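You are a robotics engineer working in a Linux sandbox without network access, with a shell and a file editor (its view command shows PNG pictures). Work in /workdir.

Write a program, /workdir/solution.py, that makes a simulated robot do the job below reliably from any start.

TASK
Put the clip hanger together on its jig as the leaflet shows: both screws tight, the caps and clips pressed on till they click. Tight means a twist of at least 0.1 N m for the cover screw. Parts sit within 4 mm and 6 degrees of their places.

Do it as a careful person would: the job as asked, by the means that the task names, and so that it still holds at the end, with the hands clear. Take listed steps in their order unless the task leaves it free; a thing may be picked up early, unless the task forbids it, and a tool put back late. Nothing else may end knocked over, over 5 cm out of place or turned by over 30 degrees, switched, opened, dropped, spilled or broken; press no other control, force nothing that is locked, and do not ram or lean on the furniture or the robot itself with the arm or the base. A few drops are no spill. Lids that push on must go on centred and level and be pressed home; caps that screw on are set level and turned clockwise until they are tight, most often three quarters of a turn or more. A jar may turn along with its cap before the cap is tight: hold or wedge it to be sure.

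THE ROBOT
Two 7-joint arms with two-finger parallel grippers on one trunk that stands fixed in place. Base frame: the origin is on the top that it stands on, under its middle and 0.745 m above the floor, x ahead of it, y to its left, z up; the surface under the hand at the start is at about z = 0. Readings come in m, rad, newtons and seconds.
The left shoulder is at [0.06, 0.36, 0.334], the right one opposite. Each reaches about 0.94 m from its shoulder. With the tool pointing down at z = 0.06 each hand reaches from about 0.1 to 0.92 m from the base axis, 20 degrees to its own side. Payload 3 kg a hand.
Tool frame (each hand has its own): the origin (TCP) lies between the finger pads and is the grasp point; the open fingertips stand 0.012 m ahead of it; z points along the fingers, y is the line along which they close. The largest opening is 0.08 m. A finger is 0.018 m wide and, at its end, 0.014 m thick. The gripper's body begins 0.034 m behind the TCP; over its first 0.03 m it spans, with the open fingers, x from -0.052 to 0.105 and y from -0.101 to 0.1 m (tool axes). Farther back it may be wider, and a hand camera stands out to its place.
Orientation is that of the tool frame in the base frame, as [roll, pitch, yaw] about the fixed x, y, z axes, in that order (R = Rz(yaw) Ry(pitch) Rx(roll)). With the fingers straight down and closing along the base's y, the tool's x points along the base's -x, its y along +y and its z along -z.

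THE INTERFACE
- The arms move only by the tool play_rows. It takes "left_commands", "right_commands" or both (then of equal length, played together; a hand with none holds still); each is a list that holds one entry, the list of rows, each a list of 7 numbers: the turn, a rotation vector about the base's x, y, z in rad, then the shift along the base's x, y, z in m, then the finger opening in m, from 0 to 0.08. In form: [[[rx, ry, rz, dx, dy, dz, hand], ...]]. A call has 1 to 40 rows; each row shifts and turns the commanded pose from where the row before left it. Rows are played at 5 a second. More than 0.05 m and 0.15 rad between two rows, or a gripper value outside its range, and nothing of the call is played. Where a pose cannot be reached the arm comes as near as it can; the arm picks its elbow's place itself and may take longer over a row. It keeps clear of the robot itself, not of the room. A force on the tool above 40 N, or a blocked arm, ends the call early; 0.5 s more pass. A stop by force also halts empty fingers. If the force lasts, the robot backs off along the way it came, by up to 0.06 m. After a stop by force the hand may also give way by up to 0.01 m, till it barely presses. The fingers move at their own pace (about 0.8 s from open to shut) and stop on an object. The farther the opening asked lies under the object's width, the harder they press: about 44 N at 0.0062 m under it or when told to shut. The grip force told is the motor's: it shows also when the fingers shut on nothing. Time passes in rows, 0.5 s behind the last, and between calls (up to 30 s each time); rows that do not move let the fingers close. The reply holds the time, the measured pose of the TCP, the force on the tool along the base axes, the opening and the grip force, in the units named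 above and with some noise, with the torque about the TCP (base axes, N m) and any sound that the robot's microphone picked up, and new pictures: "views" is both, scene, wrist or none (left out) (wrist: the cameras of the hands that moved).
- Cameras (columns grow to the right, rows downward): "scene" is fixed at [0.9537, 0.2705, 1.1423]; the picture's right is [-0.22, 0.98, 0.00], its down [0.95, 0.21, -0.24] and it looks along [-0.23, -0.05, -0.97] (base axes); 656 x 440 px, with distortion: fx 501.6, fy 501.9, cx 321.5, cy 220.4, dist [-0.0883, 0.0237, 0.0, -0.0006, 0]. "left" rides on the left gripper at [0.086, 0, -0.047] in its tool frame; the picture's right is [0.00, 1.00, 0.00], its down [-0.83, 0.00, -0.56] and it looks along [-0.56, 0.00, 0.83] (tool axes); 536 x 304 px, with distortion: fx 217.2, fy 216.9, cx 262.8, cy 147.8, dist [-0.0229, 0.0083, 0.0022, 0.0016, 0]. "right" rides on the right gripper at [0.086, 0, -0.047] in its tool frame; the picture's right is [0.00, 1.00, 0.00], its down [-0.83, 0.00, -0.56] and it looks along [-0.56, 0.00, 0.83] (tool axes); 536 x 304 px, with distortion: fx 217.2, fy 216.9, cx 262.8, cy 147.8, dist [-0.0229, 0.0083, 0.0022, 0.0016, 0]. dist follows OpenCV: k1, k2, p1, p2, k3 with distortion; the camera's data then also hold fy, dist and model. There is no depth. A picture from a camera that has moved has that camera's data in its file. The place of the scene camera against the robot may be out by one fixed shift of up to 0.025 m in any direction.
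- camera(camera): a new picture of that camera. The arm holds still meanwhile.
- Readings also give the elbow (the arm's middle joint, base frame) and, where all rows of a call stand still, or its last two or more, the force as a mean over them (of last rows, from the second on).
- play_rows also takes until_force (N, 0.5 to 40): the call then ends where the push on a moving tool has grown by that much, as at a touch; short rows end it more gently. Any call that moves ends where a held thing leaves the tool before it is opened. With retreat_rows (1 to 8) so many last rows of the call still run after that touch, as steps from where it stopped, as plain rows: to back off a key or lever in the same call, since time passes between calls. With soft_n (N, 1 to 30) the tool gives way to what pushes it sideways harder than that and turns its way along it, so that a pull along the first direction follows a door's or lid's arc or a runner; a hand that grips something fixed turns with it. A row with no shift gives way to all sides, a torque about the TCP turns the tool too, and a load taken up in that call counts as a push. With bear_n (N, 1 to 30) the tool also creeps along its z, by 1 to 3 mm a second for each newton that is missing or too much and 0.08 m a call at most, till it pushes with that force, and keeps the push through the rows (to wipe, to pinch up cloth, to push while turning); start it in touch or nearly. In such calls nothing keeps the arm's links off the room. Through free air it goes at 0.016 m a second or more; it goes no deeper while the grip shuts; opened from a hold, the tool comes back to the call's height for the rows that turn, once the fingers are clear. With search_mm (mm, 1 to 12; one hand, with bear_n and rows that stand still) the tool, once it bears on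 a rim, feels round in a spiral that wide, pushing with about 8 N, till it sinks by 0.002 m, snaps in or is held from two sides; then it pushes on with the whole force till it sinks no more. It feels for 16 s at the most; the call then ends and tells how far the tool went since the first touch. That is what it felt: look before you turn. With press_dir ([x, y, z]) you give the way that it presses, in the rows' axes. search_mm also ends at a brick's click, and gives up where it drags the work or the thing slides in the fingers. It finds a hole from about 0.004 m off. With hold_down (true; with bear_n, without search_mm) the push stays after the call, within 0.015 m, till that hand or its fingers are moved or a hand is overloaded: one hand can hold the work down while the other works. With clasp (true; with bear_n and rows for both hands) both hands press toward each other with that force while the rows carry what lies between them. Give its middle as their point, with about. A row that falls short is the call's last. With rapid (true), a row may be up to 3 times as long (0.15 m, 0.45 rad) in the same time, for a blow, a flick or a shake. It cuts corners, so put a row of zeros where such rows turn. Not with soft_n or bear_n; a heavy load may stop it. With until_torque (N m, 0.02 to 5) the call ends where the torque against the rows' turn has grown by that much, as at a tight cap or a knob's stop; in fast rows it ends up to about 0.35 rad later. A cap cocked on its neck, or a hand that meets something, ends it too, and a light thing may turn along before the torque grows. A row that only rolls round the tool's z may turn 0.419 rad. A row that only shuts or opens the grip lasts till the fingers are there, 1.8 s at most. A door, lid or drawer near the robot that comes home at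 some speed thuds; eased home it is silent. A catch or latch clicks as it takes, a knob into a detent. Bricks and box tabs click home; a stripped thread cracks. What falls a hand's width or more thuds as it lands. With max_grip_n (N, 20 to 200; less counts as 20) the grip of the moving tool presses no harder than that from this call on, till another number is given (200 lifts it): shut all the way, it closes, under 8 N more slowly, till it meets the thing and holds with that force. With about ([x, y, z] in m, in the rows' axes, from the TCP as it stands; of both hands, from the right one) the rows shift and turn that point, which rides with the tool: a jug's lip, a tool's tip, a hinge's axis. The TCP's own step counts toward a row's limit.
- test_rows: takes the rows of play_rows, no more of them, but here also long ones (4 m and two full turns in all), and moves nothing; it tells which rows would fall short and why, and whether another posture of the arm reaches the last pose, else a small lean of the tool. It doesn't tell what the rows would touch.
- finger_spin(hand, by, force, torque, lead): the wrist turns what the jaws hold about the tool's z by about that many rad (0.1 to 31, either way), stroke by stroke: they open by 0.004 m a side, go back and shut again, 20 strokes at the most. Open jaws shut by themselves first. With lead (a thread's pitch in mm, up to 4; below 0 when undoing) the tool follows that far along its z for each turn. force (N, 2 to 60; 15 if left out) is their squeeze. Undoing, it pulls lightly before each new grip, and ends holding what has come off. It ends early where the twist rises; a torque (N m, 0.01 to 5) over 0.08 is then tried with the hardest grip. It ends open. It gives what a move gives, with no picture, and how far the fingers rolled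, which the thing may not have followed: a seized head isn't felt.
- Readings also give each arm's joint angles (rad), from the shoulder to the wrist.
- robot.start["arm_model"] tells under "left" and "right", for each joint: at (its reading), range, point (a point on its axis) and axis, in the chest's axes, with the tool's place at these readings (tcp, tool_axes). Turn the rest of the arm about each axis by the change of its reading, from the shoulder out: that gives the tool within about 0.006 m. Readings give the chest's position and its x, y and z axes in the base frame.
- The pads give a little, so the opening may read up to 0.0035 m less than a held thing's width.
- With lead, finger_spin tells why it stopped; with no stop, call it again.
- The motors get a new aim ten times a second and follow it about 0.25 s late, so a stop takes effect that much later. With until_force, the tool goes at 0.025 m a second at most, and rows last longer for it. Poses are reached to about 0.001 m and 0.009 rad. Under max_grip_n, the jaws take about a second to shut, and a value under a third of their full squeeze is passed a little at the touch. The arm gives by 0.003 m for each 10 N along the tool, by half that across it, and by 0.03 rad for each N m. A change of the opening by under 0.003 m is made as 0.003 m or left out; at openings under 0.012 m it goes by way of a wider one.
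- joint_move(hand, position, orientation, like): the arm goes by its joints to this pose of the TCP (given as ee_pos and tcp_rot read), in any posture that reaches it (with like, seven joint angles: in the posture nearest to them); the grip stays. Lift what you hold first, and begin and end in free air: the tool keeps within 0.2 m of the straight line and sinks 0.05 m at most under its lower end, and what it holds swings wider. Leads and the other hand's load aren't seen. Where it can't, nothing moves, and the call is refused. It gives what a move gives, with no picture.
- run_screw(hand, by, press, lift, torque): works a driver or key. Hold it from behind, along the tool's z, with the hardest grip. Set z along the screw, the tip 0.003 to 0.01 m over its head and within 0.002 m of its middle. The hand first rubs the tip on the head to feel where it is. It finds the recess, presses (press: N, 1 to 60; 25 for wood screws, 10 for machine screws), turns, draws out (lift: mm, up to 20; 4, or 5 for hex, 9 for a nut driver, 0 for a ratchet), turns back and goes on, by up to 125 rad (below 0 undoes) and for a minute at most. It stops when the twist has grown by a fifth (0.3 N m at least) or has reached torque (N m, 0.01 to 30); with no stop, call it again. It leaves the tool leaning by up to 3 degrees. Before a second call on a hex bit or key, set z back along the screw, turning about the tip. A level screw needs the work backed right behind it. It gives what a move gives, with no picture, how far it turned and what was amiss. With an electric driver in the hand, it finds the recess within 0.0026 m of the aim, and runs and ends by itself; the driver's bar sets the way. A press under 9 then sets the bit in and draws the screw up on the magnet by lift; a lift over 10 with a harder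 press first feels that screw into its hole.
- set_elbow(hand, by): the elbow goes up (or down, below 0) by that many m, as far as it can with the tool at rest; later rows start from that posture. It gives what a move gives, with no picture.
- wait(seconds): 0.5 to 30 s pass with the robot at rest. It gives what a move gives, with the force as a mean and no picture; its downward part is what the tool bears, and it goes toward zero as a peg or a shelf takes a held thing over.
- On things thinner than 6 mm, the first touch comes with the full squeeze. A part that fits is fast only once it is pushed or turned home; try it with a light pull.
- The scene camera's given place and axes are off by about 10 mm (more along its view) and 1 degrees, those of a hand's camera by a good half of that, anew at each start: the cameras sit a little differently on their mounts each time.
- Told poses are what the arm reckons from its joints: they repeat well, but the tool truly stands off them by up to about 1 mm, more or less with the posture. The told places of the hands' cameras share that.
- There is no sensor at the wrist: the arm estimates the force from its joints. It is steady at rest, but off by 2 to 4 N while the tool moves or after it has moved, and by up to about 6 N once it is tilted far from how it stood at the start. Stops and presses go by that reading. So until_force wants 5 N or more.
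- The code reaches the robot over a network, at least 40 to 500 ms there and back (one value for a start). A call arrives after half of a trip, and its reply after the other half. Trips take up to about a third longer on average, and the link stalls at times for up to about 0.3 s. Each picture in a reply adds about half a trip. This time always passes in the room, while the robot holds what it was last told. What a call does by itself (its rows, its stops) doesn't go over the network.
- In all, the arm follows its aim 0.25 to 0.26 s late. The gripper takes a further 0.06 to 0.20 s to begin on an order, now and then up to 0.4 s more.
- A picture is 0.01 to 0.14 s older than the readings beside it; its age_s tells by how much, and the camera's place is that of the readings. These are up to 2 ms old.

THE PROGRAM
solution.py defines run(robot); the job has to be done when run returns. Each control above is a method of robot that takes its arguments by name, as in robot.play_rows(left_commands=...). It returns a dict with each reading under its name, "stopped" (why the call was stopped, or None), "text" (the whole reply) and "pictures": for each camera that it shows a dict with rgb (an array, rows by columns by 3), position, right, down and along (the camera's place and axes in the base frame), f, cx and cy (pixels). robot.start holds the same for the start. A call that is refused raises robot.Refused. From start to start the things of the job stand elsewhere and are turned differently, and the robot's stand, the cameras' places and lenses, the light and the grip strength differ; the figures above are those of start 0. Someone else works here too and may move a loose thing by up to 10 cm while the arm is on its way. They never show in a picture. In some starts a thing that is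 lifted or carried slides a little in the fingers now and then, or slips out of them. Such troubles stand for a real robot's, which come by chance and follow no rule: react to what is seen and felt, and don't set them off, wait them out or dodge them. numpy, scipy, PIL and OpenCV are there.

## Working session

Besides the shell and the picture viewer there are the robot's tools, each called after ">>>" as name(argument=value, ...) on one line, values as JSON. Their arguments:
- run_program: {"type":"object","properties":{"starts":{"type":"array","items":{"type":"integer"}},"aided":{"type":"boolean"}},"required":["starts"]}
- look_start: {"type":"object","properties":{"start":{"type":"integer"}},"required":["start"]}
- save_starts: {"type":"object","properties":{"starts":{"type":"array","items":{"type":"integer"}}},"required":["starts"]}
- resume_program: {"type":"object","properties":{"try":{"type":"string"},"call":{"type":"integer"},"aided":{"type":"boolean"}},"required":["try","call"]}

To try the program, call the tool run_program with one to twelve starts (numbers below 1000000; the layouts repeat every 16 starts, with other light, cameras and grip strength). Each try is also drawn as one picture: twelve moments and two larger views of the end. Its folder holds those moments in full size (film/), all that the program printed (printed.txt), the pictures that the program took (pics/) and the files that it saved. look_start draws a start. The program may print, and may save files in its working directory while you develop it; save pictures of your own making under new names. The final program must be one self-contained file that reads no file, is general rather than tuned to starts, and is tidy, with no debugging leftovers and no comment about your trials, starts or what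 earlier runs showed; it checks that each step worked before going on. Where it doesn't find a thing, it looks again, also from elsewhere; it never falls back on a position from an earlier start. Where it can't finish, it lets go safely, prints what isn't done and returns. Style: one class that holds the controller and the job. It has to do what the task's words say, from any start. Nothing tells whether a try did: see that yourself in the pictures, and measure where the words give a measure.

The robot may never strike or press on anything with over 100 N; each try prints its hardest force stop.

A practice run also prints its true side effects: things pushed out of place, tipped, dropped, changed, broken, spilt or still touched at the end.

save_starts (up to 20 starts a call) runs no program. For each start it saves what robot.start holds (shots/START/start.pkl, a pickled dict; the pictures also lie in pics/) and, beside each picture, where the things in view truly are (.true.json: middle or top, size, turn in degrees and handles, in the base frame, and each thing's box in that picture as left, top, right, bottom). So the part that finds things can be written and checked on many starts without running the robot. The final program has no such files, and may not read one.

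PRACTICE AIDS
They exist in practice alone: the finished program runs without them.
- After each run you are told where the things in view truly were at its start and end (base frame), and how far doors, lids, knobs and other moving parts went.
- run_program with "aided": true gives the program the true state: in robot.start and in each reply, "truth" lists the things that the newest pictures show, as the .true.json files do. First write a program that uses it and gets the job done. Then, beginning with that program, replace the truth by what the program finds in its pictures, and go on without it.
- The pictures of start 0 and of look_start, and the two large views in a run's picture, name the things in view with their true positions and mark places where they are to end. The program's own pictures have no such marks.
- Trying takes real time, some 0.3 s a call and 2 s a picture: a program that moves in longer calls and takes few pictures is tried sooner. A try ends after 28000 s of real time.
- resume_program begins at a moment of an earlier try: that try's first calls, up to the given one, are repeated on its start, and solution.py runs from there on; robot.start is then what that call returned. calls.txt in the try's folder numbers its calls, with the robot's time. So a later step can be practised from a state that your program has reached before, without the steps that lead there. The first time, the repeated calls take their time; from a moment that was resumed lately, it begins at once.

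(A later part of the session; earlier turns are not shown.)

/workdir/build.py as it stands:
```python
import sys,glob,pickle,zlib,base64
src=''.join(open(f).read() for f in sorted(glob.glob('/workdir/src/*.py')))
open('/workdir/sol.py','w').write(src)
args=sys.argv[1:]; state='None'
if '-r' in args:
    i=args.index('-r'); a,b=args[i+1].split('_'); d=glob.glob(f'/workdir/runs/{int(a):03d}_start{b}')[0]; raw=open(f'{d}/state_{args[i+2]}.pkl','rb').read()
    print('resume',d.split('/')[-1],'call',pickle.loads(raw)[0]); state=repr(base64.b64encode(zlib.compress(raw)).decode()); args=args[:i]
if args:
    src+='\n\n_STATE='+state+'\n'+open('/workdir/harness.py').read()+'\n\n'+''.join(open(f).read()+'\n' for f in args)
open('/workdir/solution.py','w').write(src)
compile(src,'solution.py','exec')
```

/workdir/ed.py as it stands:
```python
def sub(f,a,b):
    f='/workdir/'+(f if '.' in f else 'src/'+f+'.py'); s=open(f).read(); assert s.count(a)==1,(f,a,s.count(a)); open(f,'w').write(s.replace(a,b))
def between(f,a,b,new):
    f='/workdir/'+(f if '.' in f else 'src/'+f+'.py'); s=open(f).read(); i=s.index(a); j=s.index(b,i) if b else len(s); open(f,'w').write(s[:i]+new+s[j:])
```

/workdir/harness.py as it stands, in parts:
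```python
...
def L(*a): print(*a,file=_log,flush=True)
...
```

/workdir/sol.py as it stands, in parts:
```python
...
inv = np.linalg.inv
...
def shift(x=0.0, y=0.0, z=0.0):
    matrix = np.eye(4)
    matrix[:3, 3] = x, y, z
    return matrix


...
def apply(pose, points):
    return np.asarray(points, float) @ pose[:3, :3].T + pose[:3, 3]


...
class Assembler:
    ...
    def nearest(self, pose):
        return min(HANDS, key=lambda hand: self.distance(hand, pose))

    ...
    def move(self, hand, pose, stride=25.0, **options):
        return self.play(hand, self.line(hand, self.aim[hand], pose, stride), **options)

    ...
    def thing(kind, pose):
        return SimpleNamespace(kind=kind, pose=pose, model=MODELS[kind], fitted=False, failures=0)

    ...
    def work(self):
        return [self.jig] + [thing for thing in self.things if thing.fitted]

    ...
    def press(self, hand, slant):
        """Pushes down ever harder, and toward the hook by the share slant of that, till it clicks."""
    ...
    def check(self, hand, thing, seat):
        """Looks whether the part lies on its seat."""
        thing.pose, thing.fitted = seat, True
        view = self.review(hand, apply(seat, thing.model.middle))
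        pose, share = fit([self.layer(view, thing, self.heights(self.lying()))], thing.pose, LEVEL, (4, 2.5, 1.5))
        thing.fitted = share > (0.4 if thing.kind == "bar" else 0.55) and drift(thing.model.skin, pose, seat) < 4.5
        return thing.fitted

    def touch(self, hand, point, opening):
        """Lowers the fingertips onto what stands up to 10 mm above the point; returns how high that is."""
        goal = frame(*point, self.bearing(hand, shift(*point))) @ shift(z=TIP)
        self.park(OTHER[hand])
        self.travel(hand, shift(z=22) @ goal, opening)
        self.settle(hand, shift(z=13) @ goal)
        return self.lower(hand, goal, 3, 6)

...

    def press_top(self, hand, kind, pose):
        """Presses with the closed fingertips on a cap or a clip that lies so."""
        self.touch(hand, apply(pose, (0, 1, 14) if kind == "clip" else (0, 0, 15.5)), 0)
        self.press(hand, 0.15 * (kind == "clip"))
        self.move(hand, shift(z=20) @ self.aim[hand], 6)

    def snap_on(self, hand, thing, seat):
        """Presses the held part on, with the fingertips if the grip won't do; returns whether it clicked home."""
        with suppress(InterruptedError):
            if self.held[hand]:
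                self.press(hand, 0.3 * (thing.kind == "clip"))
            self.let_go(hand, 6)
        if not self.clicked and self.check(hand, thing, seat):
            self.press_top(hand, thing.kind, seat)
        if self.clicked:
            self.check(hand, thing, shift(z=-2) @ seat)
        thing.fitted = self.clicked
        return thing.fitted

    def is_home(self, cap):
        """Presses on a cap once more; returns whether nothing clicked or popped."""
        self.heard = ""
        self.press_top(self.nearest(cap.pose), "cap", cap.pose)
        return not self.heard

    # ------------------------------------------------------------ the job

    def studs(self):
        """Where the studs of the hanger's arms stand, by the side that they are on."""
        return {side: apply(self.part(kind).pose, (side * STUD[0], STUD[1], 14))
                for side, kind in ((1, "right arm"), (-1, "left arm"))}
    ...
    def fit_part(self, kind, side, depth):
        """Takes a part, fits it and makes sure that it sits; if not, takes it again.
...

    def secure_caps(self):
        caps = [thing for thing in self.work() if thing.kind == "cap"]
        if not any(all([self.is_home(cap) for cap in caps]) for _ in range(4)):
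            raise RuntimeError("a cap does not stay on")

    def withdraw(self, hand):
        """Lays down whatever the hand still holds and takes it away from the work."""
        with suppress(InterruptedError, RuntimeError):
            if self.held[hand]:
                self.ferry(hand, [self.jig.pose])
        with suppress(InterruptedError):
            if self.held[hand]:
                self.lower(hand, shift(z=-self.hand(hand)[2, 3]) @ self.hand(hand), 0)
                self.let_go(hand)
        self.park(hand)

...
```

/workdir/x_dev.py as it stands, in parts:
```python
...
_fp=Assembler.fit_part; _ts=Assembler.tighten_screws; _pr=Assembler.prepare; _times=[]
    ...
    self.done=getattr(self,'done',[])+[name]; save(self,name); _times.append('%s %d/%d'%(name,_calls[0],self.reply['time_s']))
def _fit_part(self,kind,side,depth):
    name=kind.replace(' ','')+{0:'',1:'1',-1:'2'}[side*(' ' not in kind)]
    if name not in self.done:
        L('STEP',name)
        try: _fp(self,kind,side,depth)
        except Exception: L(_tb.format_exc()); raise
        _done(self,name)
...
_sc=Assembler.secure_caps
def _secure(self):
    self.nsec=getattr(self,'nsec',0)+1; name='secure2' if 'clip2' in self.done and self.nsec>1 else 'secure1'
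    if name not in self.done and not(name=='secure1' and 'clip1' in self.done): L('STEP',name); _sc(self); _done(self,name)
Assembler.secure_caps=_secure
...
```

```bash
cd /workdir && cat > e1.py <<'E'
from ed import *
between('i_fit','    def press_top(self','    def snap_on(self','''    def press_top(self, hand, kind, pose):
        """Presses with the closed fingertips on a cap or a clip, if it feels to lie so; returns whether it does."""
        there = -1.5 < self.touch(hand, apply(pose, (0, 1, 14) if kind == "clip" else (0, 0, 15.5)), 0) < 4.5
        if there:
            self.press(hand, 0.15 * (kind == "clip"))
        self.move(hand, shift(z=20) @ self.aim[hand], 6)
        return there

''')
sub('i_fit','''        """Presses the held part on, with the fingertips if the grip won't do; returns whether it clicked home."""
''','''        """Presses the held part on, with the fingertips if the grip won't do; returns whether it clicked home.

        The push on a clip levers the bar against the caps, which are put right at once if they pop.
        """
''')
between('i_fit','''        thing.fitted = self.clicked
''',None,'''        thing.fitted = self.clicked
        if thing.kind == "clip" and "pop" in self.heard:
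            self.secure_caps()
        return thing.fitted

    def is_home(self, cap):
        """Presses on a cap once more, or fits it anew if it has come off; returns whether nothing clicked or popped."""
        hand, self.heard = self.nearest(cap.pose), ""
        if self.press_top(hand, "cap", cap.pose):
            return not self.heard
        if not self.check(hand, cap, cap.pose):
            self.fit_part("cap", 1 if (inv(self.jig.pose) @ cap.pose)[0, 3] > 0 else -1, 5)
        return False
''')
between('j_job','    def secure_caps(self','    def withdraw','''    def secure_caps(self):
        if not any(all([self.is_home(cap) for cap in self.work() if cap.kind == "cap"]) for _ in range(4)):
            raise RuntimeError("a cap does not stay on")

''')
sub('x_dev.py','''def _fit_part(self,kind,side,depth):
''','''def _fit_part(self,kind,side,depth):
    if _sys._getframe(1).f_code.co_name!='assemble': L('REFIT',kind,side); return _fp(self,kind,side,depth)
''')
sub('x_dev.py','''def _secure(self):
''','''def _secure(self):
    if _sys._getframe(1).f_code.co_name!='assemble': L('EXTRA secure'); return _sc(self)
''')
E
python3 e1.py && python3 build.py x_dev.py -r 080_381 secure1; cat src/b_models.py
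```

```text
resume 080_start381 call 761


# ---------------------------------------------------------------- the robot and the work

HANDS = ("left", "right")
OTHER = {"left": "right", "right": "left"}
DOWN = np.diag([-1.0, 1.0, -1.0, 1.0])
LENS = np.array([-86.0, 0.0, 47.0])
SIGHT = np.array([0.5624, 0.0, -0.8269])
TIP = 12.0
WIDE = 80.0
STIFFNESS = 2.4
JOINT_MARGINS = [0.15, 0.15, 0.15, 0.03, 0.15, 0.15, 0.03]
SWING = np.linspace((0, -0.08, 0, 2.8, 0, 0.35, -0.8), (0, 0.27, 0.1, 2.63, -2.7, -0.22, 1.5), 9)
PARKS = {"left": frame(430, 620, 320), "right": frame(430, -480, 320)}
CORNER = np.array([-200.0, -900.0])
BODY = np.array([(x, y, z) for x in (-30, -10, 10, 30) for y in range(-102, 103, 12) for z in (34, 95)]
                + [(x, y, z) for x in (43, 55) for y in (-15, 0, 15) for z in (43, 83)]
                + [(x, y, z) for x in (-112, -101, -90, -78) for y in (-17, -6, 6, 17) for z in (50, 85)]
                + [(x, 0, 70) for x in (-66, -54, -42)]
                + [(x, y, z) for x, y in disc(0, 0, 110) for z in (100, 160)], float)
BALL = np.array([(x, y, z) for z in (0, -0.5, -0.8, -0.97) for x, y in disc(0, 0, 2 * np.sqrt(1 - z * z))])


def model(solids, edges=None, holds=(), colours=(), face=(), levels=(0, 0), turn=360, rods=()):
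    """A thing's shape in its own frame.

    solids: convex prisms (outline, bottom, top); edges: what the cameras measure; holds: how it can be held;
    face: the outlines that have its colours from above, between the two levels; turn: its symmetry;
    rods: its round brass pieces (one end, the other end, radius).
    """
    skin = [(*point, z) for outline, low, high in solids for z in (low, high)
            for a, b in zip(outline, np.roll(outline, -1, axis=0))
            for point in np.linspace(a, b, int(norm(b - a) / 10) + 1, endpoint=False)]
    low, high = np.min(skin, axis=0), np.max(skin, axis=0)
    prisms = [np.array([(x, y, z) for x, y in outline for z in (low, high)], float) for outline, low, high in solids]
    return SimpleNamespace(prisms=prisms, edges=edges, holds=sorted(holds, key=lambda hold: hold.cost), colours=colours,
                           face=face, levels=levels, turn=turn, rods=rods, skin=np.array(skin),
                           middle=(low + high) / 2, size=norm(high - low))


def leaning(lean, aside=0.0):
    """The pose of a leaning hand over the spot that its fingertips come down to."""
    return shift(z=4 * np.sin(np.radians(abs(lean)))) @ spin(y=lean) @ shift(aside - 5 * np.sign(lean), 0, TIP)


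def grip(x, y, z, yaws, width, slack, cost=0.0, leans=(0, -10, 10, -20, 20, -30, 30), asides=(0,), play=2,
         rest=np.eye(4), base=np.eye(4), skews=((0, 0),)):
    """The holds at one place of the frame base, on a thing that rests so, with the fingertips at z or up to slack higher.

    A hold has the hand's pose in the thing's frame, the opening that it comes with, the width that it finds, give or
    take play, the thing's pose in the hand then and the way that it is laid down. Skews are turns and shifts of the
    open fingers that the thing follows as they close. Upright holds that cost under 1 suit assembly.
    """
    holds = []
    for yaw, lean, aside, rise, spare, (turn, off) in product(yaws, leans, asides, {0, slack / 2, slack}, (14, 7), skews):
        spot = inv(rest) @ base @ frame(x, y, z, yaw)
        skewed = spot @ spin(z=turn) @ shift(y=off)
        hand = shift(z=rise) @ leaning(lean, aside)
        holds.append(SimpleNamespace(
            spot=skewed, pose=skewed @ hand, grasp=inv(spot @ hand), rest=rest, width=width, play=play,
            opening=min(width + spare + 0.65 * abs(turn) + 2 * abs(off), WIDE), suits=cost < 1 and not lean,
            cost=cost + abs(lean) / 10 + rise / 5 + 8 / spare + abs(turn) / 15 + abs(off) / 10))
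    return holds


def righting(wrong, right, z, yaws, width, leans=(40, -25)):
    """The holds for a thing that rests the wrong way and has to be tipped over toward -x of its place.

    It counts as resting the right way in a hand that leans to the other side, so it tips as it is laid down.
    """
    holds = []
    for turn, (before, after) in ((0, leans), (180, leans[::-1])):
        for hold in grip(0, 0, z, np.add(yaws, turn), width, 2, 1, (before,), play=3, rest=wrong):
            hold.grasp, hold.rest = inv(frame(0, 0, 3, turn) @ leaning(after)) @ right, right
            holds.append(hold)
    return holds


def tipped(angle, height):
    """The pose of a screw, a cap or a clip that is tipped toward +x and has its middle at this height."""
    return shift(z=height) @ spin(y=angle) @ shift(z=-7.5)


def is_toppled(kind, pose):
    return kind in ("cap", "clip") and tilt_of(pose) > 60


def screw_model():
    """A lying screw is moved in any grip; to stand it up, the leaning fingers take its head by their tips."""
    holds = grip(-2.3, 0, -0.9, [0], 11, 0, leans=(0,), rest=LYING, base=LYING @ shift(z=13) @ spin(y=-29))
    for x, yaws, width, cost in ((3, [0, 180], 11, 1), (1, [30, -30, 150, -150], 14, 2), (0, [90, -90], 17, 2),
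                                 (0, [60, -60, 120, -120], 17, 2.5)):
        holds += grip(x, 0, 0.5, yaws, width, 2, cost, play=8, rest=LYING)
    holds += grip(1.5, 0, 0.5, range(0, 360, 10), 15, 0, 6, (0,), (-7, 7), 8, LYING)
    holds += righting(UPENDED, LYING, 6, ROUND, 5.6)
    return model([(disc(0, 0, 4.4), 0, 2), (disc(0, 0, 5.6), 2, 11), (disc(0, 0, 11), 11, 15)], None, holds, turn=1)


def arm_model(side):
    def sided(outline):
        return outline if side > 0 else mirrored(outline)

    root = sided([(9, -18), (55, -20), (60, 16), (9, 18)])
    limb = sided([(55, -20), (165, -75), (182, -72), (184, -54), (60, 16)])
    outline = sided([(9, -18), (55, -20), (165, -75), (182, -72), (184, -54), (60, 16), (9, 18)])
    outward = 90 + 90 * side
    return model([(root, 0, 14), (limb, 0, 14), (disc(side * STUD[0], STUD[1], 6), 14, 33)],
                 np.vstack([rim(outline, 14, trim=5), bore(side * 24, 0, 11.5, 14, 20), bore(side * 46, 0, 5.7, 14)]),
                 grip(side * 35, -1, 4, [outward], 36, 3) + grip(side * 35, -1, 4, [outward + 180], 36, 3, 2)
                 + [each for x, y, width, cost in ((85, -17, 33, 1), (115, -32, 31, 1), (150, -51, 29, 2))
                    for each in grip(side * x, y, 3, [-side * 28, 180 - side * 28], width, 6.5, cost)]
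                 + grip(side * STUD[0], STUD[1], 16, ROUND, 6, 2, 5), ["wood", "brass"], [root, limb], (1, 13))


def hook_model():
    block = box(0, 0, 16.1, 32.4)
    path = [(0, 19), (0, 44), (4, 51.9)] + arc(0, 77.8, 23.8, np.linspace(-50, 205, 14))
    wire = [strip(a, b, 3.6) for a, b in zip(path, path[1:])]
    return model([(block, 0, 14)] + [(piece, 5.8, 9.4) for piece in wire],
                 np.vstack([rim(block, 14, 2.5, 2.5), bore(0, 0, 6.3, 14)]),
                 grip(0, 16, 3, [-90], 16, 4) + grip(0, 5, 3, [-90, 90], 16, 7, 1) + grip(0, 32, 2, [-90, 90], 3.6, 3, 4)
                 + grip(0, 0, 10, [0, 180], 32.4, 0, 5),
                 ["brass", "wire"], [block] + wire, (6, 7), rods=[((*a, 7.6), (*b, 7.6), 1.8) for a, b in zip(path, path[1:])])


def bar_model():
    """A grip suits the bar's assembly if it leaves a ridge in sight of the hand's camera."""
    holds = grip(0, -28, 2, [0, 180], 14, 3)
    for x, yaw, cost in ((-25, 0, 0.5), (25, 180, 0.5), (-50, 0, 0.9), (50, 180, 0.9)):
        holds += grip(x, -28, 2, [yaw], 14, 3, cost) + grip(x, -28, 2, [yaw + 180], 14, 3, cost + 0.5)
    holds += [each for x in (-85, 85, -118, 118) for each in grip(x, -28, 2, [0, 180], 14, 3, abs(x) / 20)]
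    half = [(137, -35), (177, -7), (177, 10), (160, 10), (130, -21)]
    pieces = [box(0, -28, 270, 14), half, mirrored(half)]
    return model([(piece, 0, 12) for piece in pieces] + [(box(x, -28, 4, 13), 12, 15) for x in RIDGES],
                 np.vstack([rim(half + mirrored(half), 12, 6, 5)]),
                 holds, ["brown"], pieces, (1, 11),
                 rods=[((x, -34, 13.2), (x, -22, 13.2), 2.1) for x in RIDGES])


def cap_model():
    """A toppled cap is righted, or else carried as it lies to where there is room for that."""
    holds = grip(0, 0, 5, ROUND, 16, 3) + grip(0, 0, 5, range(0, 360, 10), 16, 0, 5, (0,), (-6, 6))
    for rest, yaws in ((tipped(90, 8), [0]), (UPENDED, ROUND)):
        holds += righting(rest, np.eye(4), 5, yaws, 16)
        for yaw in ROUND:
            aslant = yaw % 90 > 0
            holds += grip(0, 0, 4, [yaw], 16 + 3 * aslant, 3, MAKESHIFT + aslant, (0, -15, 15), (0, -5, 5), 4, rest)
    return model([(disc(0, 0, 16), 0, 13), (disc(0, 0, 12.8), 13, 15.5)],
                 bore(0, 0, 12.8, 15, 24) * [1, 1, 1, -1, -1, 1, 1, 1, 1], holds, ["brass"], [disc(0, 0, 16)], (3, 11), 1)


def clip_model():
    """A clip on its back is tipped onto its side, and one on its side is righted; else it is carried as it lies."""
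    top = box(0, -10, 24, 61.5)
    holds = grip(0, -10, 5, [0, 180], 61.5, 3) + grip(0, -10, 4, [90, -90], 24, 4, 1)
    holds += grip(0, -10, 4, [90, -90], 24, 0, 4, skews=list(product((-50, -40, -25, 25, 40, 50), (0, -7, 7))))
    holds += [each for y in (-36, -24, 4, 16) for each in grip(0, y, 5, [90, -90], 24, 5, MAKESHIFT)]
    for side in CLIP_SIDES:
        on_back, inward = tipped(180, 6.5) @ inv(tipped(90, 12)) @ side, shift(y=5.9)
        holds += righting(side, shift(y=10), 8, [0], 61.5)
        holds += righting(on_back @ inward, side @ inward, 4.5, [0], 49.8, (48, -30))
        for yaws, width in (([90, -90], 14), ([0, 180], 61.5)):
            holds += grip(0, 0, 10, yaws, width, 7, MAKESHIFT, (0, -15, 15), rest=side)
    for y, yaws, width in ((-5.9, [0, 180], 49.8), (-12, [90, -90], 24), (-26, [90, -90], 24), (17, [90, -90], 24)):
        holds += grip(0, y, 4.5, yaws, width, 4, MAKESHIFT, (0, -15, 15, -30, 30), rest=CLIP_BACK)
    return model([(top, 0, 14)], rim(top, 14, 3, 2.5), holds, (), [top], (0, 14))


LYING_AXIS = 4.3
LYING = tipped(74, LYING_AXIS)
PROPPED = tipped(29, 7.6)
UPENDED = tipped(180, 7.5)
CLIP_SIDES = [tipped(90, 12) @ spin(z=yaw) @ shift(y=10) for yaw in (0, 180)]
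CLIP_BACK = tipped(180, 6.5) @ shift(y=10)
CLIP_JAW = box(0, -24.6, 24, 32.4)
CLIP_BELLY = np.vstack([rim(CLIP_JAW, 0.5, 3, 2.5), rim(box(0, 7.7, 24, 2.7), 1.6, 2, 2)]
                       + [edge for edge in rim(box(0, -10, 24, 61.5), 11.3, 3) if edge[1] > -4])
CLIP_PROFILE = box(-10, 12.65, 61.5, 2.7), box(-26, 1.85, 29.6, 2.7), box(-9.8, 6, 2.7, 11), box(7.7, 6.6, 2.7, 10)
ROUND = range(0, 360, 30)
MAKESHIFT = 9
STUD = 166.0, -59.8
RIDGES = -100, -70, 70, 100
PLATE_TOP = 12.0
PLATE = box(0, 0, 390, 200)
BLOCKS = ([(box(x, y, 24, 6), PLATE_TOP, 16.4) for x in (-35, 35) for y in (-22, 22)]
          + [(box(x, 0, 6, 24), PLATE_TOP, 16.4) for x in (-60, 60)]
          + [(box(x, -55, 40, 40), PLATE_TOP, 16.2) for x in (-160, 160)] + [(box(0, 78, 64, 8), PLATE_TOP, 21.8)])
GUIDES = [(side * x, y) for side in (-1, 1) for x, y in ((5.5, 38), (131, -21), (115, -57))]
BOLTS = [(side * 180, y) for side in (-1, 1) for y in (85, 20)]
FITTINGS = (BLOCKS + [(disc(x, y, 7), PLATE_TOP, 31) for x, y in GUIDES]
            + [(disc(x, y, 15), PLATE_TOP, 14) for x, y in BOLTS])
BOARD_BLOCKS = [(box(-35, 103.5, 60, 8), 8, 18), (box(-35, -83, 20, 84), 8, 17),
                (box(40, 47, 38, 10), 8, 18), (box(40, 117, 38, 10), 8, 18)]
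FLAT = box(0, 0, 110, 34)
MODELS = {
    "jig": model([(PLATE, 0, PLATE_TOP)] + FITTINGS, np.vstack([rim(outline, z, trim=2.0) for outline, _, z in BLOCKS]),
                 (), ["wood"], [outline for outline, _, _ in BLOCKS], (14, 16)),
    "blocks": model(FITTINGS),
    "plate": model([(PLATE, 0, PLATE_TOP)], None, (), ["green"], [PLATE], (8, PLATE_TOP), 180),
    "board": model([(box(0, 0, 140, 295), 0, 8)] + BOARD_BLOCKS,
                   np.vstack([rim(outline, z) for outline, _, z in BOARD_BLOCKS[:2]]), (), ["wood", "brass"],
                   [box(0, 0, 140, 295)], (2, 8), 180),
    "leaflet": model([(box(0, y, 430, 9), 0, min(272, 20 + 1.73 * y)) for y in range(-4, 165, 8)]
                     + [(box(0, 180, 430, 40), 0, 10)]),
    "screwdriver": model([(disc(0, 0, 95), 0, 40), (disc(0, 0, 60), 0, 108)], None, (), ["red"],
                         [disc(0, 0, 34)], (75, 95), 1),
    "base": model([(box(-65, 0, 180, 200), 0, 35), (disc(0, 0, 160), 0, 50), (disc(0, 0, 140), 0, 700)]),
    "yoke": model([(FLAT, 0, 4), (disc(0, 0, 5.5), 4, 15.5)] + [(disc(x, 0, 10), 4, 18) for x in (-24, 24)]
                  + [(disc(x, 0, 4.5), 4, 23) for x in (-46, 46)],
                  np.vstack([rim(FLAT, 4, trim=4)] + [bore(x, 0, 5.1, 18) for x in (-24, 24)]),
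                  grip(0, 0, 0.5, [0, 180], 34, 1.2)
                  + [each for x in (-24, 24) for each in grip(x, 0, 6, [-30, 0, 30, 150, 180, 210], 10, 4, 1)],
                  ["brass"], [FLAT], (1, 4), 180),
    "hook": hook_model(),
    "right arm": arm_model(1),
    "left arm": arm_model(-1),
    "cover": model([(FLAT, 0, 5)],
                   np.vstack([rim(FLAT, 5, trim=4)] + [bore(side * x, 0, diameter, 5) for side in (-1, 1)
                                                       for x, diameter in ((24, 6.6), (46, 5.8))]),
                   grip(0, 0, 0.5, [0, 180], 34, 1.5)
                   + [each for x in (-20, 20, -40, 40) for each in grip(x, 0, 0.5, [0, 180], 34, 2.5, 1 + abs(x) / 20)]
                   + [each for x, roll in product((0, -25, 25, -48, 48), (-18, -12, -6, 6, 12, 18))
                      for each in grip(x, 0, 2.2 - 0.3 * abs(roll), [0, 180], 34, 1.5, 5 + abs(x) / 40, (0, 20),
                                       base=spin(x=roll))],
                   ["brass"], [FLAT], (1, 4), 180),
    "screw": screw_model(),
    "bar": bar_model(),
    "cap": cap_model(),
    "clip": clip_model()}

PANELS = ([(-94, 35), (30, 15), (44, 64), (-80, 84)], box(126.5, 49, 115, 58),
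          [(-197, 216), (-114, 202), (-105, 235), (-187, 248)], [(-196, 32), (-115, 18), (-106, 49), (-188, 64)],
          box(-100, 120, 200, 46), [(5, 120), (87, 106), (96, 139), (14, 152)], box(0, 204, 200, 41),
          [(106, 120), (187, 106), (197, 139), (115, 152)], [(106, 207), (188, 193), (197, 226), (115, 239)])
PARTS = ["cover", "yoke", "right arm", "left arm", "bar", "hook", "cap", "cap", "clip", "clip", "screw", "screw"]
SURE = {"clip": 0.66, "screw": 0.5, "hook": 0.4, "cap": 0.5}
NEAR = {"bar": 220, "left arm": 160, "right arm": 160, "screw": 100, "cap": 110, "clip": 120}
ACROSS = {"clip": 0, "bar": 90}
LEVEL = 5, 5, 0.01, 0.01, 0.01, 5
FREE = 5, 5, 5, 8, 8, 5
```

>>> resume_program(try="080_start381", call=761, aided=true)

```text
start 381: the program ran to its end; ended at 1943 s after 140 calls; force stops 0; side effects: none; picture: runs/081_start381/film.png
truly, at the start (base frame, m): pinned yoke middle [0.834, -0.1, 0.012], turned -81.0 degrees; brass hook middle [0.679, -0.353, 0.005], turned 138.0 degrees; left hanger arm middle [0.628, -0.083, 0.017], turned 139.0 degrees; right hanger arm middle [0.818, 0.314, 0.017], turned 92.0 degrees; yoke cover middle [0.585, -0.165, 0.021], turned -180.0 degrees; cranked trouser bar middle [0.531, 0.521, 0.008], turned 176.0 degrees; cover screw middle [0.858, -0.227, 0.004], turned 48.0 degrees; cover screw middle [0.823, 0.146, 0.004], turned 113.0 degrees; domed cap middle [0.467, 0.07, 0.008], turned -127.0 degrees; trouser clip middle [0.763, 0.575, 0.007], turned 49.0 degrees; domed cap middle [0.45, 0.162, 0.008], turned -21.0 degrees; trouser clip middle [0.672, 0.672, 0.007], turned 24.0 degrees; stubby screwdriver middle [0.566, 0.637, 0.052], turned -89.0 degrees; fittings board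 middle [0.667, -0.205, 0.009], turned 90.0 degrees; leaflet middle [0.305, 0.227, 0.133], turned 93.0 degrees; screwdriver stand middle [0.566, 0.64, 0.019], turned 95.0 degrees
truly, at the end (base frame, m): pinned yoke middle [0.665, 0.17, 0.024], turned -90.0 degrees; brass hook middle [0.62, 0.169, 0.023], turned 90.0 degrees; left hanger arm middle [0.694, 0.073, 0.033], turned 90.0 degrees; right hanger arm middle [0.693, 0.266, 0.033], turned 90.0 degrees; yoke cover middle [0.665, 0.17, 0.033], turned 90.0 degrees; cranked trouser bar middle [0.737, 0.17, 0.038], turned 90.0 degrees; cover screw middle [0.665, 0.146, 0.032], turned 36.0 degrees; cover screw middle [0.665, 0.194, 0.031], turned 28.0 degrees; domed cap middle [0.726, 0.004, 0.05], turned 172.0 degrees; trouser clip middle [0.763, 0.085, 0.039], turned 91.0 degrees; domed cap middle [0.724, 0.336, 0.05], turned 158.0 degrees; trouser clip middle [0.762, 0.255, 0.039], turned 90.0 degrees; stubby screwdriver middle [0.566, 0.637, 0.052], turned -89.0 degrees; screwdriver stand middle [0.566, 0.64, 0.019], turned 95.0 degrees
The clip hanger is put together.
['secure2 899/1936'] 901 calls 269s real
```

```bash
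cd /workdir; cat src/d_vision.py
```

```text
RED = np.float32([1, 0, 0])
YELLOW = np.float32([0.7, 0.7, -1.4])
TINTS = {"bar": np.float32([2, -2, 0])}


def colours(rgb, cast):
    """Maps from 0 to 1 of the work's colours in a picture with this colour cast."""
    rgb = cv2.GaussianBlur(rgb, (0, 0), 0.7) + 4
    warm = np.log(rgb[..., 0] / rgb[..., 1]) - cast[0]
    yellow = np.log(rgb[..., 1] / rgb[..., 2]) - cast[1]
    light = rgb.mean(2)
    warm = np.maximum(warm, 0.19 * ramp(rgb[..., 0], 240, 255) * ramp(yellow, 0.15, 0.3) - (rgb[..., 0] < 240))
    brass = ramp(yellow - 2 * warm + ramp(rgb[..., 1], 220, 245), 0.12, 0.26) * ramp(warm, -0.1, -0.04)
    brass *= ramp(yellow, 0.2, 0.35) * ramp(light, 25, 40)
    brown = ramp(1.2 * warm - yellow, -0.06, 0.03)
    wood = np.float32(ramp(warm, 0.04, 0.11) * ramp(yellow, 0.14, 0.26) * ramp(light, 25, 45) * (1 - brown))
    maps = {"green": ramp(-warm, 0.08, 0.16) * ramp(yellow, 0.03, 0.1) * ramp(light, 15, 25),
            "wood": wood * (1 - brass),
            "brass": brass,
            "wire": cv2.morphologyEx(wood, cv2.MORPH_TOPHAT, np.ones((7, 7))),
            "brown": brown * ramp(warm, 0.1, 0.22) * ramp(-warm, -0.8, -0.65),
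            "red": ramp(warm - yellow, 0.3, 0.45) * ramp(light, 15, 25),
            "print": ramp(-warm, 0.0, 0.06) * ramp(yellow, 0.04, 0.1),
            "grey": ramp(-np.hypot(warm, yellow), -0.16, -0.08)}
    return {name: np.float32(image) for name, image in maps.items()}


def cast_of(rgb):
    """The colour cast of a picture, from its greyest pixels."""
    rgb = cv2.blur(rgb, (3, 3)).reshape(-1, 3) + 4
    chroma = -np.diff(np.log(rgb[(rgb.mean(1) > 55) & (rgb.mean(1) < 200)]))
    cast = np.zeros(2)
    for reach in (0.22, 0.12, 0.06):
        cast = np.median(chroma[norm(chroma - cast, axis=1) < reach], axis=0)
    return cast


def masked(view, things, margin):
    """The view without the pixels that show these things, or lie within about margin mm of them."""
    clear = view.clear.copy()
    for thing in things:
        distance = norm(apply(thing.pose, thing.model.middle) - view.pose[:3, 3])
        grown = min(int(2 * margin * view.matrix[0, 0] / distance), 60)
        for prism in thing.model.prisms:
            hull = shadow(view, apply(thing.pose, prism))
            cv2.fillConvexPoly(clear, hull, 0)
            cv2.polylines(clear, [hull], True, 0, grown + 1)
    return SimpleNamespace(**{**vars(view), "clear": clear})


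def plane(centre, reach, cell, z):
    """A square grid of points on the level plane at height z; x grows with the column and y with the row."""
    steps = np.arange(-reach, reach + cell, cell)
    return np.stack(np.broadcast_arrays(centre[0] + steps[None], centre[1] + steps[:, None], z), -1)


def match(layers, grid, yaws):
    """Slides and turns templates over maps on a grid, in pairs of map and template; returns the best score and pose."""
    trials = []
    for yaw in yaws:
        scores = 0
        for flat, template in layers:
            turn = cv2.getRotationMatrix2D(((len(template) - 1) / 2,) * 2, -yaw, 1)
            scores += cv2.filter2D(flat, -1, cv2.warpAffine(template, turn, template.shape), borderType=cv2.BORDER_CONSTANT)
        _, score, _, (column, row) = cv2.minMaxLoc(scores)
        trials.append((score, frame(*grid[row, column, :2], 0, yaw)))
    return best_of(trials)


def stencil(outlines, cell, band=6.0, slack=2.0):
    """A template that is positive inside the outlines and negative in a band around them; a perfect fit gives 1."""
    fine = cell / 3
    half = 3 * int((max(norm(outline, axis=1).max() for outline in outlines) + slack + band) / cell + 2) + 1
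    inside = np.zeros((2 * half + 1,) * 2, np.uint8)
    for outline in outlines:
        cv2.fillPoly(inside, [np.round((np.array(outline) / fine + half) * 16).astype(np.int32)], 1, shift=4)
    away = ndimage.distance_transform_edt(1 - inside) * fine
    around = (away > slack) & (away <= slack + band)
    weights = np.float32(0.5 * inside / inside.sum() - 0.5 * around / around.sum())
    return 9 * cv2.resize(weights, None, fx=1 / 3, fy=1 / 3, interpolation=cv2.INTER_AREA)


def evidence(view, kind):
    return np.minimum(sum(view.maps[colour] for colour in MODELS[kind].colours), 1)


def mosaic(views, images, grid):
    """The images laid out on the grid; where they overlap, the one that looks straight down counts most."""
    total, weights = 0, 1e-9
    for view, image in zip(views, images):
        pixels = project(view, grid)
        steepness = (view.pose[2, 3] / norm(grid - view.pose[:3, 3], axis=2)) ** 8
        weight = np.float32(steepness * (sample(view.clear, pixels) > 0.99))
        total, weights = total + weight * sample(image, pixels), weights + weight
    return np.float32(total / weights)


def gradient(image):
    return np.dstack([cv2.Scharr(np.float32(image), -1, *axis) / 32 for axis in ((1, 0), (0, 1))])


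def slopes(rgb, clear):
    """The direction in which a picture gets darker, fading out where it is nearly even."""
    field = -gradient(cv2.GaussianBlur(np.log(rgb[..., 2] + rgb[..., 0] + 20), (0, 0), 0.9))
    return np.float32(field / np.hypot(norm(field, axis=2), 0.04)[..., None] * clear[..., None])


def spot_colour(views, kind, centre, reach, floor, cell, yaws=None):
    """The likeliest pose of a part that lies at the height floor, by its colour, after its score."""
    part = MODELS[kind]
    images = [2 * evidence(view, kind) - 1 for view in views]
    grid = plane(centre, reach + part.size / 2, cell, floor)
    flat = np.minimum(*(mosaic(views, images, grid + (0, 0, z)) for z in part.levels))
    template = stencil([np.array(outline) - part.middle[:2] for outline in part.face], cell)
    if yaws is None:
        yaws = np.linspace(0, part.turn, int(part.turn * part.size / cell / 200) + 1, endpoint=False)
    score, pose = match([(flat, template)], grid, yaws)
    return score, pose @ shift(*-part.middle[:2], floor)


def spot_faces(view, faces, centre, reach, floor, turn):
    """Seeks level grey faces (outline, height, weight) by how much darker it gets all round them."""
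    cell, layers = 1.25, []
    for outline, z, weight in faces:
        grid = plane(centre, reach + 34, cell, floor + z)
        pixels = project(view, grid)
        grey = cv2.dilate(sample(view.maps["grey"], pixels), np.ones((3, 3)))
        seen = cv2.erode(np.float32(sample(view.clear, pixels) > 0.99), np.ones((5, 5)))
        field = slopes(np.abs(sample(view.rgb, pixels)), seen * grey)
        inside = np.maximum(stencil([outline], cell), 0)
        layers.append((gradient(field[..., 0])[..., 0] + gradient(field[..., 1])[..., 1],
                       weight * inside / inside.max() * cell / cv2.arcLength(np.float32(outline), True)))
    score, pose = match(layers, grid, range(0, turn, 5))
    return score, pose @ shift(z=floor)


def spot_clip(view, centre, reach, floor):
    """The likeliest pose of an upright clip, after its score."""
    score, pose = spot_faces(view, [(box(0, 0, 24, 61.5), 14, 1)], centre, reach, floor, 180)
    return score, pose @ shift(y=10)


def spot_upended_clip(view, centre, reach, floor):
    """The likeliest pose of a clip that lies on its back, after its score."""
    faces = (np.add(CLIP_JAW, (0, 10)), 13.5, 0.6), (box(0, 0, 24, 61.5), 2.7, 0.5)
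    score, pose = spot_faces(view, faces, centre, reach, floor, 360)
    return score, pose @ CLIP_BACK


def spot_fallen_clip(view, centre, reach, floor):
    """The likeliest pose of a clip that lies on its side, by the bright lines of its profile, after its score."""
    cell = 1.25
    grid = plane(centre, reach + 35, cell, floor + 24)
    pixels = project(view, grid)
    light = cv2.GaussianBlur(np.log(sample(view.rgb, pixels).min(2) + 10), (0, 0), 0.6)
    lines = ramp(cv2.morphologyEx(light, cv2.MORPH_TOPHAT, np.ones((5, 5))), 0.03, 0.2)
    grey = cv2.dilate(sample(view.maps["grey"], pixels), np.ones((3, 3))) * (sample(view.clear, pixels) > 0.99)
    trials = []
    for rest in CLIP_SIDES:
        outlines = [apply(rest, [(0, y, z) for y, z in outline])[:, :2] for outline in CLIP_PROFILE]
        score, pose = match([(np.float32(2 * lines * grey), stencil(outlines, cell, 3, 1))], grid, range(0, 360, 4))
        trials.append((score, pose @ shift(z=floor) @ rest))
    return best_of(trials)


def spot_screw(view, centre, reach, floor):
    """The likeliest place of a screw, as a small grey speck on a bright ground, after its score."""
    grid = plane(centre, reach + 20, 1.0, floor + 6)
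    pixels = project(view, grid)
    seen = np.float32(sample(view.clear, pixels) > 0.99)
    rgb, grey = sample(view.rgb, pixels), cv2.dilate(sample(view.maps["grey"], pixels), np.ones((5, 5)))
    bright = max(np.percentile(view.rgb[..., 2], 75), 50)
    field = gradient(cv2.GaussianBlur(rgb[..., 2] / bright, (0, 0), 1.0))
    x, y = np.moveaxis(field, 2, 0) * cv2.erode(seen, np.ones((7, 7))) * grey
    a, b, c = (cv2.GaussianBlur(product, (0, 0), 4.0) for product in (x * x, x * y, y * y))
    strength = np.sqrt(np.maximum((a + c) / 2 - np.hypot((a - c) / 2, b), 0))
    lit = cv2.blur((rgb.max(2) > 0.45 * bright) * seen, (41, 41)) / np.maximum(cv2.blur(seen, (41, 41)), 0.1)
    _, score, _, (column, row) = cv2.minMaxLoc(strength * ramp(lit, 0.45, 0.6))
    return 10 * score, shift(*grid[row, column, :2], floor) @ LYING


def silhouette(view, part, pose):
    """Edge samples, in the part's frame, along its outline as the camera sees it."""
    eye = apply(inv(pose), view.pose[:3, 3])
    hulls, samples = [], []
    for prism in part.prisms:
        pixels = np.float32(project(view, apply(pose, prism)))
        ring = cv2.convexHull(pixels, returnPoints=False).ravel()
        hulls.append(pixels[ring])
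        for a, b in zip(ring, np.roll(ring, -1)):
            tangent = unit(prism[b] - prism[a])
            normal = unit(np.cross(tangent, prism[a] - eye))
            normal *= np.sign(normal @ (prism[a] - prism.mean(0)))
            count = min(round(norm(pixels[b] - pixels[a]) / 4 + 0.2), 40)
            samples += [[*(prism[a] + (k + 0.5) / count * (prism[b] - prism[a])), *normal, *tangent] for k in range(count)]
    samples = np.array(samples).reshape(-1, 9)
    beside = project(view, apply(pose, samples[:, :3] + 0.8 * samples[:, 3:6]))
    return samples[[all(cv2.pointPolygonTest(hull, tuple(pixel), False) < 0 for hull in hulls) for pixel in beside]]


def flanks(view, part, pose):
    """Edge samples, in the part's frame, along both sides of its rods as the camera sees them."""
    eye = apply(inv(pose), view.pose[:3, 3])
    samples = []
    for a, b, radius in part.rods:
        along = unit(np.subtract(b, a))
        for point in np.linspace(a, b, max(int(norm(np.subtract(b, a)) / 4), 2) + 2)[1:-1]:
            normal = unit(np.cross(along, point - eye))
            samples += [[*(point + side * radius * normal), *(side * normal), *along] for side in (-1, 1)]
    return np.array(samples)


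def layers_of(view, kind, pose):
    """What fit needs to find a part in a view."""
    part = MODELS[kind]
    layers = [(view, view.rgb @ TINTS.get(kind, RED), part.edges)]
    return layers + [(view, view.rgb @ YELLOW, flanks(view, part, pose))] if part.rods else layers


def traced(view, edges, pose):
    """The pixels of edge samples, with the directions along the edge and outward across it."""
    pixels, ahead, outside = (project(view, apply(pose, edges[:, :3] + step))
                              for step in (0, 0.2 * edges[:, 6:], 0.2 * edges[:, 3:6]))
    along = unit(ahead - pixels)
    across = along[:, ::-1] * [1, -1]
    return pixels, along, across * np.sign(((outside - pixels) * across).sum(1))[:, None]


def search(views, edges, poses, reach, step):
    """Tries the poses at level shifts up to reach; returns the one whose edges show best."""
    offsets = plane((0, 0), reach, step, 0).reshape(-1, 3)
    fields = [slopes(view.rgb, view.clear) for view in views]
    trials = []
    for pose in poses:
        scores = np.zeros(len(offsets))
        for view, field in zip(views, fields):
            pixels = project(view, apply(pose, edges[:, :3]) + offsets[:, None])
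            scores += (sample(field, pixels) * traced(view, edges, pose)[2]).sum((1, 2))
        trials.append((scores.max(), shift(*offsets[scores.argmax()]) @ pose))
    return best_of(trials)[1]


def find_edges(view, image, edges, pose, reach):
    """Seeks each edge sample, bright inside and dark outside, within reach pixels along its normal.

    Returns the pixels found, the normals in the picture, the contrast and whether the sample is in sight.
    """
    pixels, along, across = traced(view, edges, pose)
    steps = np.arange(-reach - 0.75, reach + 0.76, 0.25)
    line = pixels[:, None] + steps[:, None] * across[:, None]
    profile = sum(sample(image, line + side * along[:, None], cv2.INTER_CUBIC) for side in (-0.7, 0, 0.7)) / 3
    fall = profile[:, :-4] - profile[:, 4:]
    peaks = np.where((fall[:, 1:-1] >= fall[:, :-2]) & (fall[:, 1:-1] >= fall[:, 2:]), fall[:, 1:-1], 0)
    index = (peaks * (1 - 0.4 * (steps[3:-3] / reach) ** 2)).argmax(1)
    rows = np.arange(len(edges))
    before, top, after = (fall[rows, index + k] for k in range(3))
    offset = steps[3:-3][index] + np.clip(0.125 * (before - after) / np.minimum(before - 2 * top + after, -1e-6),
                                          -0.25, 0.25)
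    seen = sample(view.clear, line).min(1) > 0.99
    return pixels + offset[:, None] * across, across, peaks[rows, index] * seen, seen


def misfit(view, edges, pose, found):
    """How many pixels each edge that was found lies from where the pose puts it."""
    pixels, across, contrast, _ = found
    return ((project(view, apply(pose, edges[:, :3])) - pixels) * across).sum(1)[contrast > 4]


def fit(layers, pose, spread, reaches):
    """Refines a pose by edges; layers holds triples of a view, an image of it and the edge samples to seek there.

    spread tells how far each of the pose's six numbers may be off, along the thing's own axes.
    Returns the pose and the share of the edges in sight that agree with it.
    """
    spread = np.array(spread, float)
    x = np.zeros(6)
    for reach in reaches:
        found = [find_edges(view, image, edges, pose @ nudge(np.eye(4), x), reach) for view, image, edges in layers]

        def residuals(x):
            trial = pose @ nudge(np.eye(4), x)
            return np.concatenate([misfit(view, edges, trial, each) for (view, _, edges), each in zip(layers, found)]
                                  + [x / spread])

        x = least_squares(residuals, x, loss="cauchy", f_scale=0.25 * max(reach, 2), x_scale=spread, max_nfev=10).x
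    errors = np.abs(residuals(x)[:-6])
    return pose @ nudge(np.eye(4), x), ramp(-errors, -1.3, -0.3).sum() / max(sum(seen.sum() for *_, seen in found), 8)


def calibrate(views, guesses, rough):
    """Fits the camera's error on its mount and the jig's place to pictures of the jig's blocks."""
    edges = MODELS["jig"].edges
    spread = np.array([6, 6, 10, 1, 1, 1, 20, 20, 5.0])
    found = []
    for view, guess in zip(views, guesses):
        own, _ = fit([(view, view.rgb @ RED, edges)], guess, (30, 30, 10, 3, 3, 5), (5, 3, 2, 1.5))
        found.append(find_edges(view, view.rgb @ RED, edges, own, 1.5))

    def jig_at(x):
        return rough @ frame(x[6], x[7], 0, x[8])

    def residuals(x):
        for view in views:
            view.pose = view.told @ nudge(np.eye(4), x[:6])
        return np.concatenate([misfit(view, edges, jig_at(x), each) for view, each in zip(views, found)]
                              + [0.5 * x / spread])

    x = np.zeros(9)
    for loss in ("linear", "soft_l1"):
        x = least_squares(residuals, x, loss=loss, f_scale=0.3, x_scale=spread).x
    return nudge(np.eye(4), x[:6]), jig_at(x), np.median(np.abs(residuals(x)))


def find_leaflet(views, jig):
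    """Finds the leaflet on its stand, somewhere behind the jig, by the green panels on its paper."""
    spots = np.array([(u, v) for u in range(-203, 204, 14) for v in range(4, 270, 12)], float)
    inside = np.any([[cv2.pointPolygonTest(np.float32(panel), tuple(spot), False) > 0 for spot in spots]
                     for panel in PANELS], axis=0)
    weights = np.where(inside, 1 / inside.sum(), -1 / (~inside).sum())
    face = np.c_[spots[:, 0], spots[:, 1] * 0.5, 6 + spots[:, 1] * 0.866]
    maps = [cv2.GaussianBlur(view.maps["print"] * view.clear, (0, 0), 1.5) for view in views]
    best = jig @ shift(0, 270)
    for reach, step, turn in ((360, 12, 6), (18, 4, 1.5), (6, 2, 0.5)):
        steps = np.arange(-reach, reach + 1, step)
        offsets = np.array([(x, y, 0) for x in steps for y in steps if abs(y) < 200], float)
        trials = []
        for yaw in turn * np.arange(-6, 7):
            points = apply(best, offsets[:, None] + apply(spin(z=yaw), face))
            scores = sum(sample(image, project(view, points)) @ weights for view, image in zip(views, maps))
            trials.append((scores.max(), best @ frame(*offsets[scores.argmax()], yaw)))
        score, best = best_of(trials)
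    return score, best


def spot(views, kind, centre, reach, floor):
    """The likeliest pose of a part within reach of the centre, after its score."""
    if MODELS[kind].colours:
        cell = np.clip(reach / 200, 1.0, 3.0) if MODELS[kind].size < 200 else 2.0 + (reach > 200)
        return spot_colour(views, kind, centre, reach, floor, cell)
    trials = []
    for finder in (spot_clip, spot_fallen_clip, spot_upended_clip) if kind == "clip" else (spot_screw,):
        trials += [finder(view, *((centre, reach) if reach < 330 else (view.pose[:2, 3], 330)), floor) for view in views]
        if best_of(trials)[0] > SURE[kind]:
            break
    return best_of(trials)


def refine(views, kind, pose, spread):
    """A part's exact pose from a rough one, and the share of its edges that agree with it."""
    part = MODELS[kind]
    share = 0
    if part.colours:
        images = [100 * cv2.GaussianBlur(evidence(view, kind), (0, 0), 0.8) for view in views]
        for reaches in ((9, 6), (4, 2)):
            pose, share = fit([(view, image, silhouette(view, part, pose)) for view, image in zip(views, images)],
                              pose, spread, reaches)
    if part.edges is not None:
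        pose, share = fit([layer for view in views for layer in layers_of(view, kind, pose)], pose, spread, (4, 2.5, 1.5))
    return pose, share


def refine_clip(view, middle, floor):
    """The pose of a clip that is upright, on its back or on its side near the middle, after how well it matches."""
    upright, upended = (finder(view, middle, 15, floor)[1] for finder in (spot_clip, spot_upended_clip))
    guesses = (MODELS["clip"].edges, upright), (CLIP_BELLY, upended), (CLIP_BELLY, upended @ frame(0, -20, 0, 180))
    trials = [fit([(view, view.rgb @ RED, edges)], pose, FREE, (4, 2.5, 1.5))[::-1] for edges, pose in guesses]
    return best_of(trials + [spot_fallen_clip(view, middle, 15, floor)])


def detail(image):
    return cv2.GaussianBlur(image, (0, 0), 1.6) - cv2.GaussianBlur(image, (0, 0), 4.6)


def screw_likeness(flat, ray, pose):
    """How much each place of a map, half a mm to a cell, looks like a bright screw in its own dark shade."""
    half = 32

    def drawn(prisms):
        mask = np.zeros((2 * half + 1,) * 2, np.uint8)
        for points in (apply(pose, prism) for prism in prisms):
            outline = points[:, :2] - (points[:, 2:] - LYING_AXIS) * ray[:2] / ray[2]
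            cv2.fillConvexPoly(mask, cv2.convexHull(np.int32(16 * (2 * outline + half))), 1, shift=4)
        return mask

    body = drawn(MODELS["screw"].prisms)
    recess = drawn([[(x, y, 15) for x, y in disc(0, 0, 9)]] if ray @ pose[:3, 2] < 0 else [])
    window = np.float32(cv2.distanceTransform(1 - body, cv2.DIST_L2, 5) < 8)
    template = detail(np.float32(ramp(cv2.distanceTransform(body, cv2.DIST_L2, 5), 0.6, 4.2) * (1 - recess / 2))) * window
    energy = cv2.matchTemplate(flat * flat, window, cv2.TM_CCORR) + 0.05 * window.sum()
    return cv2.matchTemplate(flat, template / norm(template), cv2.TM_CCORR) / np.sqrt(energy)


def refine_screw(views, middle, floor, rest):
    """The pose of a screw that rests so near the middle, after how well it matches."""
    grid = plane(middle, 25, 0.5, floor + LYING_AXIS + 1.6)
    rays = [np.r_[middle[:2], floor + LYING_AXIS] - view.pose[:3, 3] for view in views]
    flats = []
    for view in views:
        pixels = project(view, grid)
        flat = detail(np.log(sample(view.rgb, pixels, cv2.INTER_CUBIC)[..., 2].clip(0) + 20)) * sample(view.clear, pixels)
        flats.append(flat / np.hypot(flat, 0.08))
    yaw = 0
    for changes in [[0]] if rest is UPENDED else [range(0, 360, 12), range(-9, 10, 3)]:
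        trials = []
        for change in changes:
            pose = spin(z=yaw + change) @ rest
            likeness = np.mean([screw_likeness(flat, ray, pose) for flat, ray in zip(flats, rays)], axis=0)
            _, score, _, (column, row) = cv2.minMaxLoc(likeness)
            trials.append((score, grid[row + 32, column + 32, :2], yaw + change))
        score, place, yaw = best_of(trials)
    return score, frame(*place, floor, yaw) @ rest


def cap_likeness(view, field, pose, offsets):
    """How well a cap's outline and its dark bore show in the view, for each of these shifts of its pose."""
    def seen(image, points):
        return sample(image, project(view, apply(pose, points) + offsets))

    edges = silhouette(view, MODELS["cap"], pose)
    outline = (seen(field, edges[:, :3]) * traced(view, edges, pose)[2]).sum(2).mean(1)
    hole, lip = (seen(view.rgb[..., 0], [(x, y, 0) for x, y in disc(0, 0, diameter)]) + 10 for diameter in (2.5, 10.5))
    facing = ramp(unit(pose[:3, 3] - view.pose[:3, 3]) @ pose[:3, 2], 0.1, 0.4)
    return outline + facing * ramp(1 - hole.mean(1) / np.percentile(lip, 20, axis=1), 0, 1.5)


def refine_cap(views, middle, floor):
    """The pose of a cap that stands, lies on its side or on its bevel or is upended, after how well it matches."""
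    _, place = spot(views, "cap", middle, 15, floor)
    offsets = plane((0, 0), 3.75, 0.75, 0).reshape(-1, 1, 3)
    fields = [-gradient(cv2.GaussianBlur(view.rgb @ YELLOW, (0, 0), 1.0)) for view in views]
    fields = [np.float32(field / np.hypot(norm(field, axis=2), 4)[..., None]) for field in fields]
    trials = []
    for yaw, angle in [(0, 0), (0, 180), *product(range(0, 360, 10), (90, 120))]:
        pose = place @ spin(z=yaw)
        scores = np.mean([cap_likeness(view, field, pose @ tipped(angle, 8), offsets)
                          for view, field in zip(views, fields)], axis=0)
        trials.append((scores.max(), shift(*offsets[scores.argmax(), 0]) @ pose @ tipped(angle // 90 * 90, 8)))
    return best_of(trials)


def patch(view, pose, points):
    """The picture's brightness at points in a thing's frame, and whether nearly all of them are in sight."""
    pixels = project(view, apply(pose, points))
    return sample(view.rgb, pixels, cv2.INTER_CUBIC).mean(-1).clip(0) + 5, sample(view.clear, pixels).mean() > 0.9


def darkness(views, pose):
    """How dark a brass plate is where the cover has its outer holes and the yoke has pins, from 0 to 1."""
    trials = [(-np.inf, 0)]
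    for view in views:
        patches = [patch(view, pose, plane((x, 0), 7, 0.5, 4)) for x in (-46, 46)]
        if all(seen for _, seen in patches):
            trials.append((-norm(view.pose[:3, 3] - pose[:3, 3]),
                           1 - np.mean([np.percentile(light, 3) / np.median(light) for light, _ in patches])))
    return best_of(trials)[1]


def jaw_sign(view, pose):
    """Above zero if a clip has its jaw where its pose puts it, below zero if at the other end.

    The jaw's half is the shorter one, and from the side it shows a dark band over a bright line.
    """
    eye = apply(inv(pose), view.pose[:3, 3])
    rises = []
    for low in (-37, -5):
        light, seen = patch(view, pose, np.array([[(np.sign(eye[0]) * 12, low + y, z) for y in range(23)]
                                                  for z in np.arange(12, 0, -0.5)]))
        profile = np.log(np.median(light, axis=1))
        rises.append((profile - np.minimum.accumulate(profile)).max() if seen else np.nan)
    offsets = np.linspace(-3, 3, 61)
    light, seen = patch(view, pose, np.array([[(x, y - 10, 14) for x in range(-8, 9)] for y in offsets]))
    groove = offsets[ndimage.gaussian_filter1d(light.mean(1), 4).argmin()] * seen
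    aside = abs(eye[0]) > 12 + eye[2] / 5
    return aside * np.nan_to_num(rises[0] - rises[1]) - 0.5 * groove * (abs(groove) < 2.5)
```

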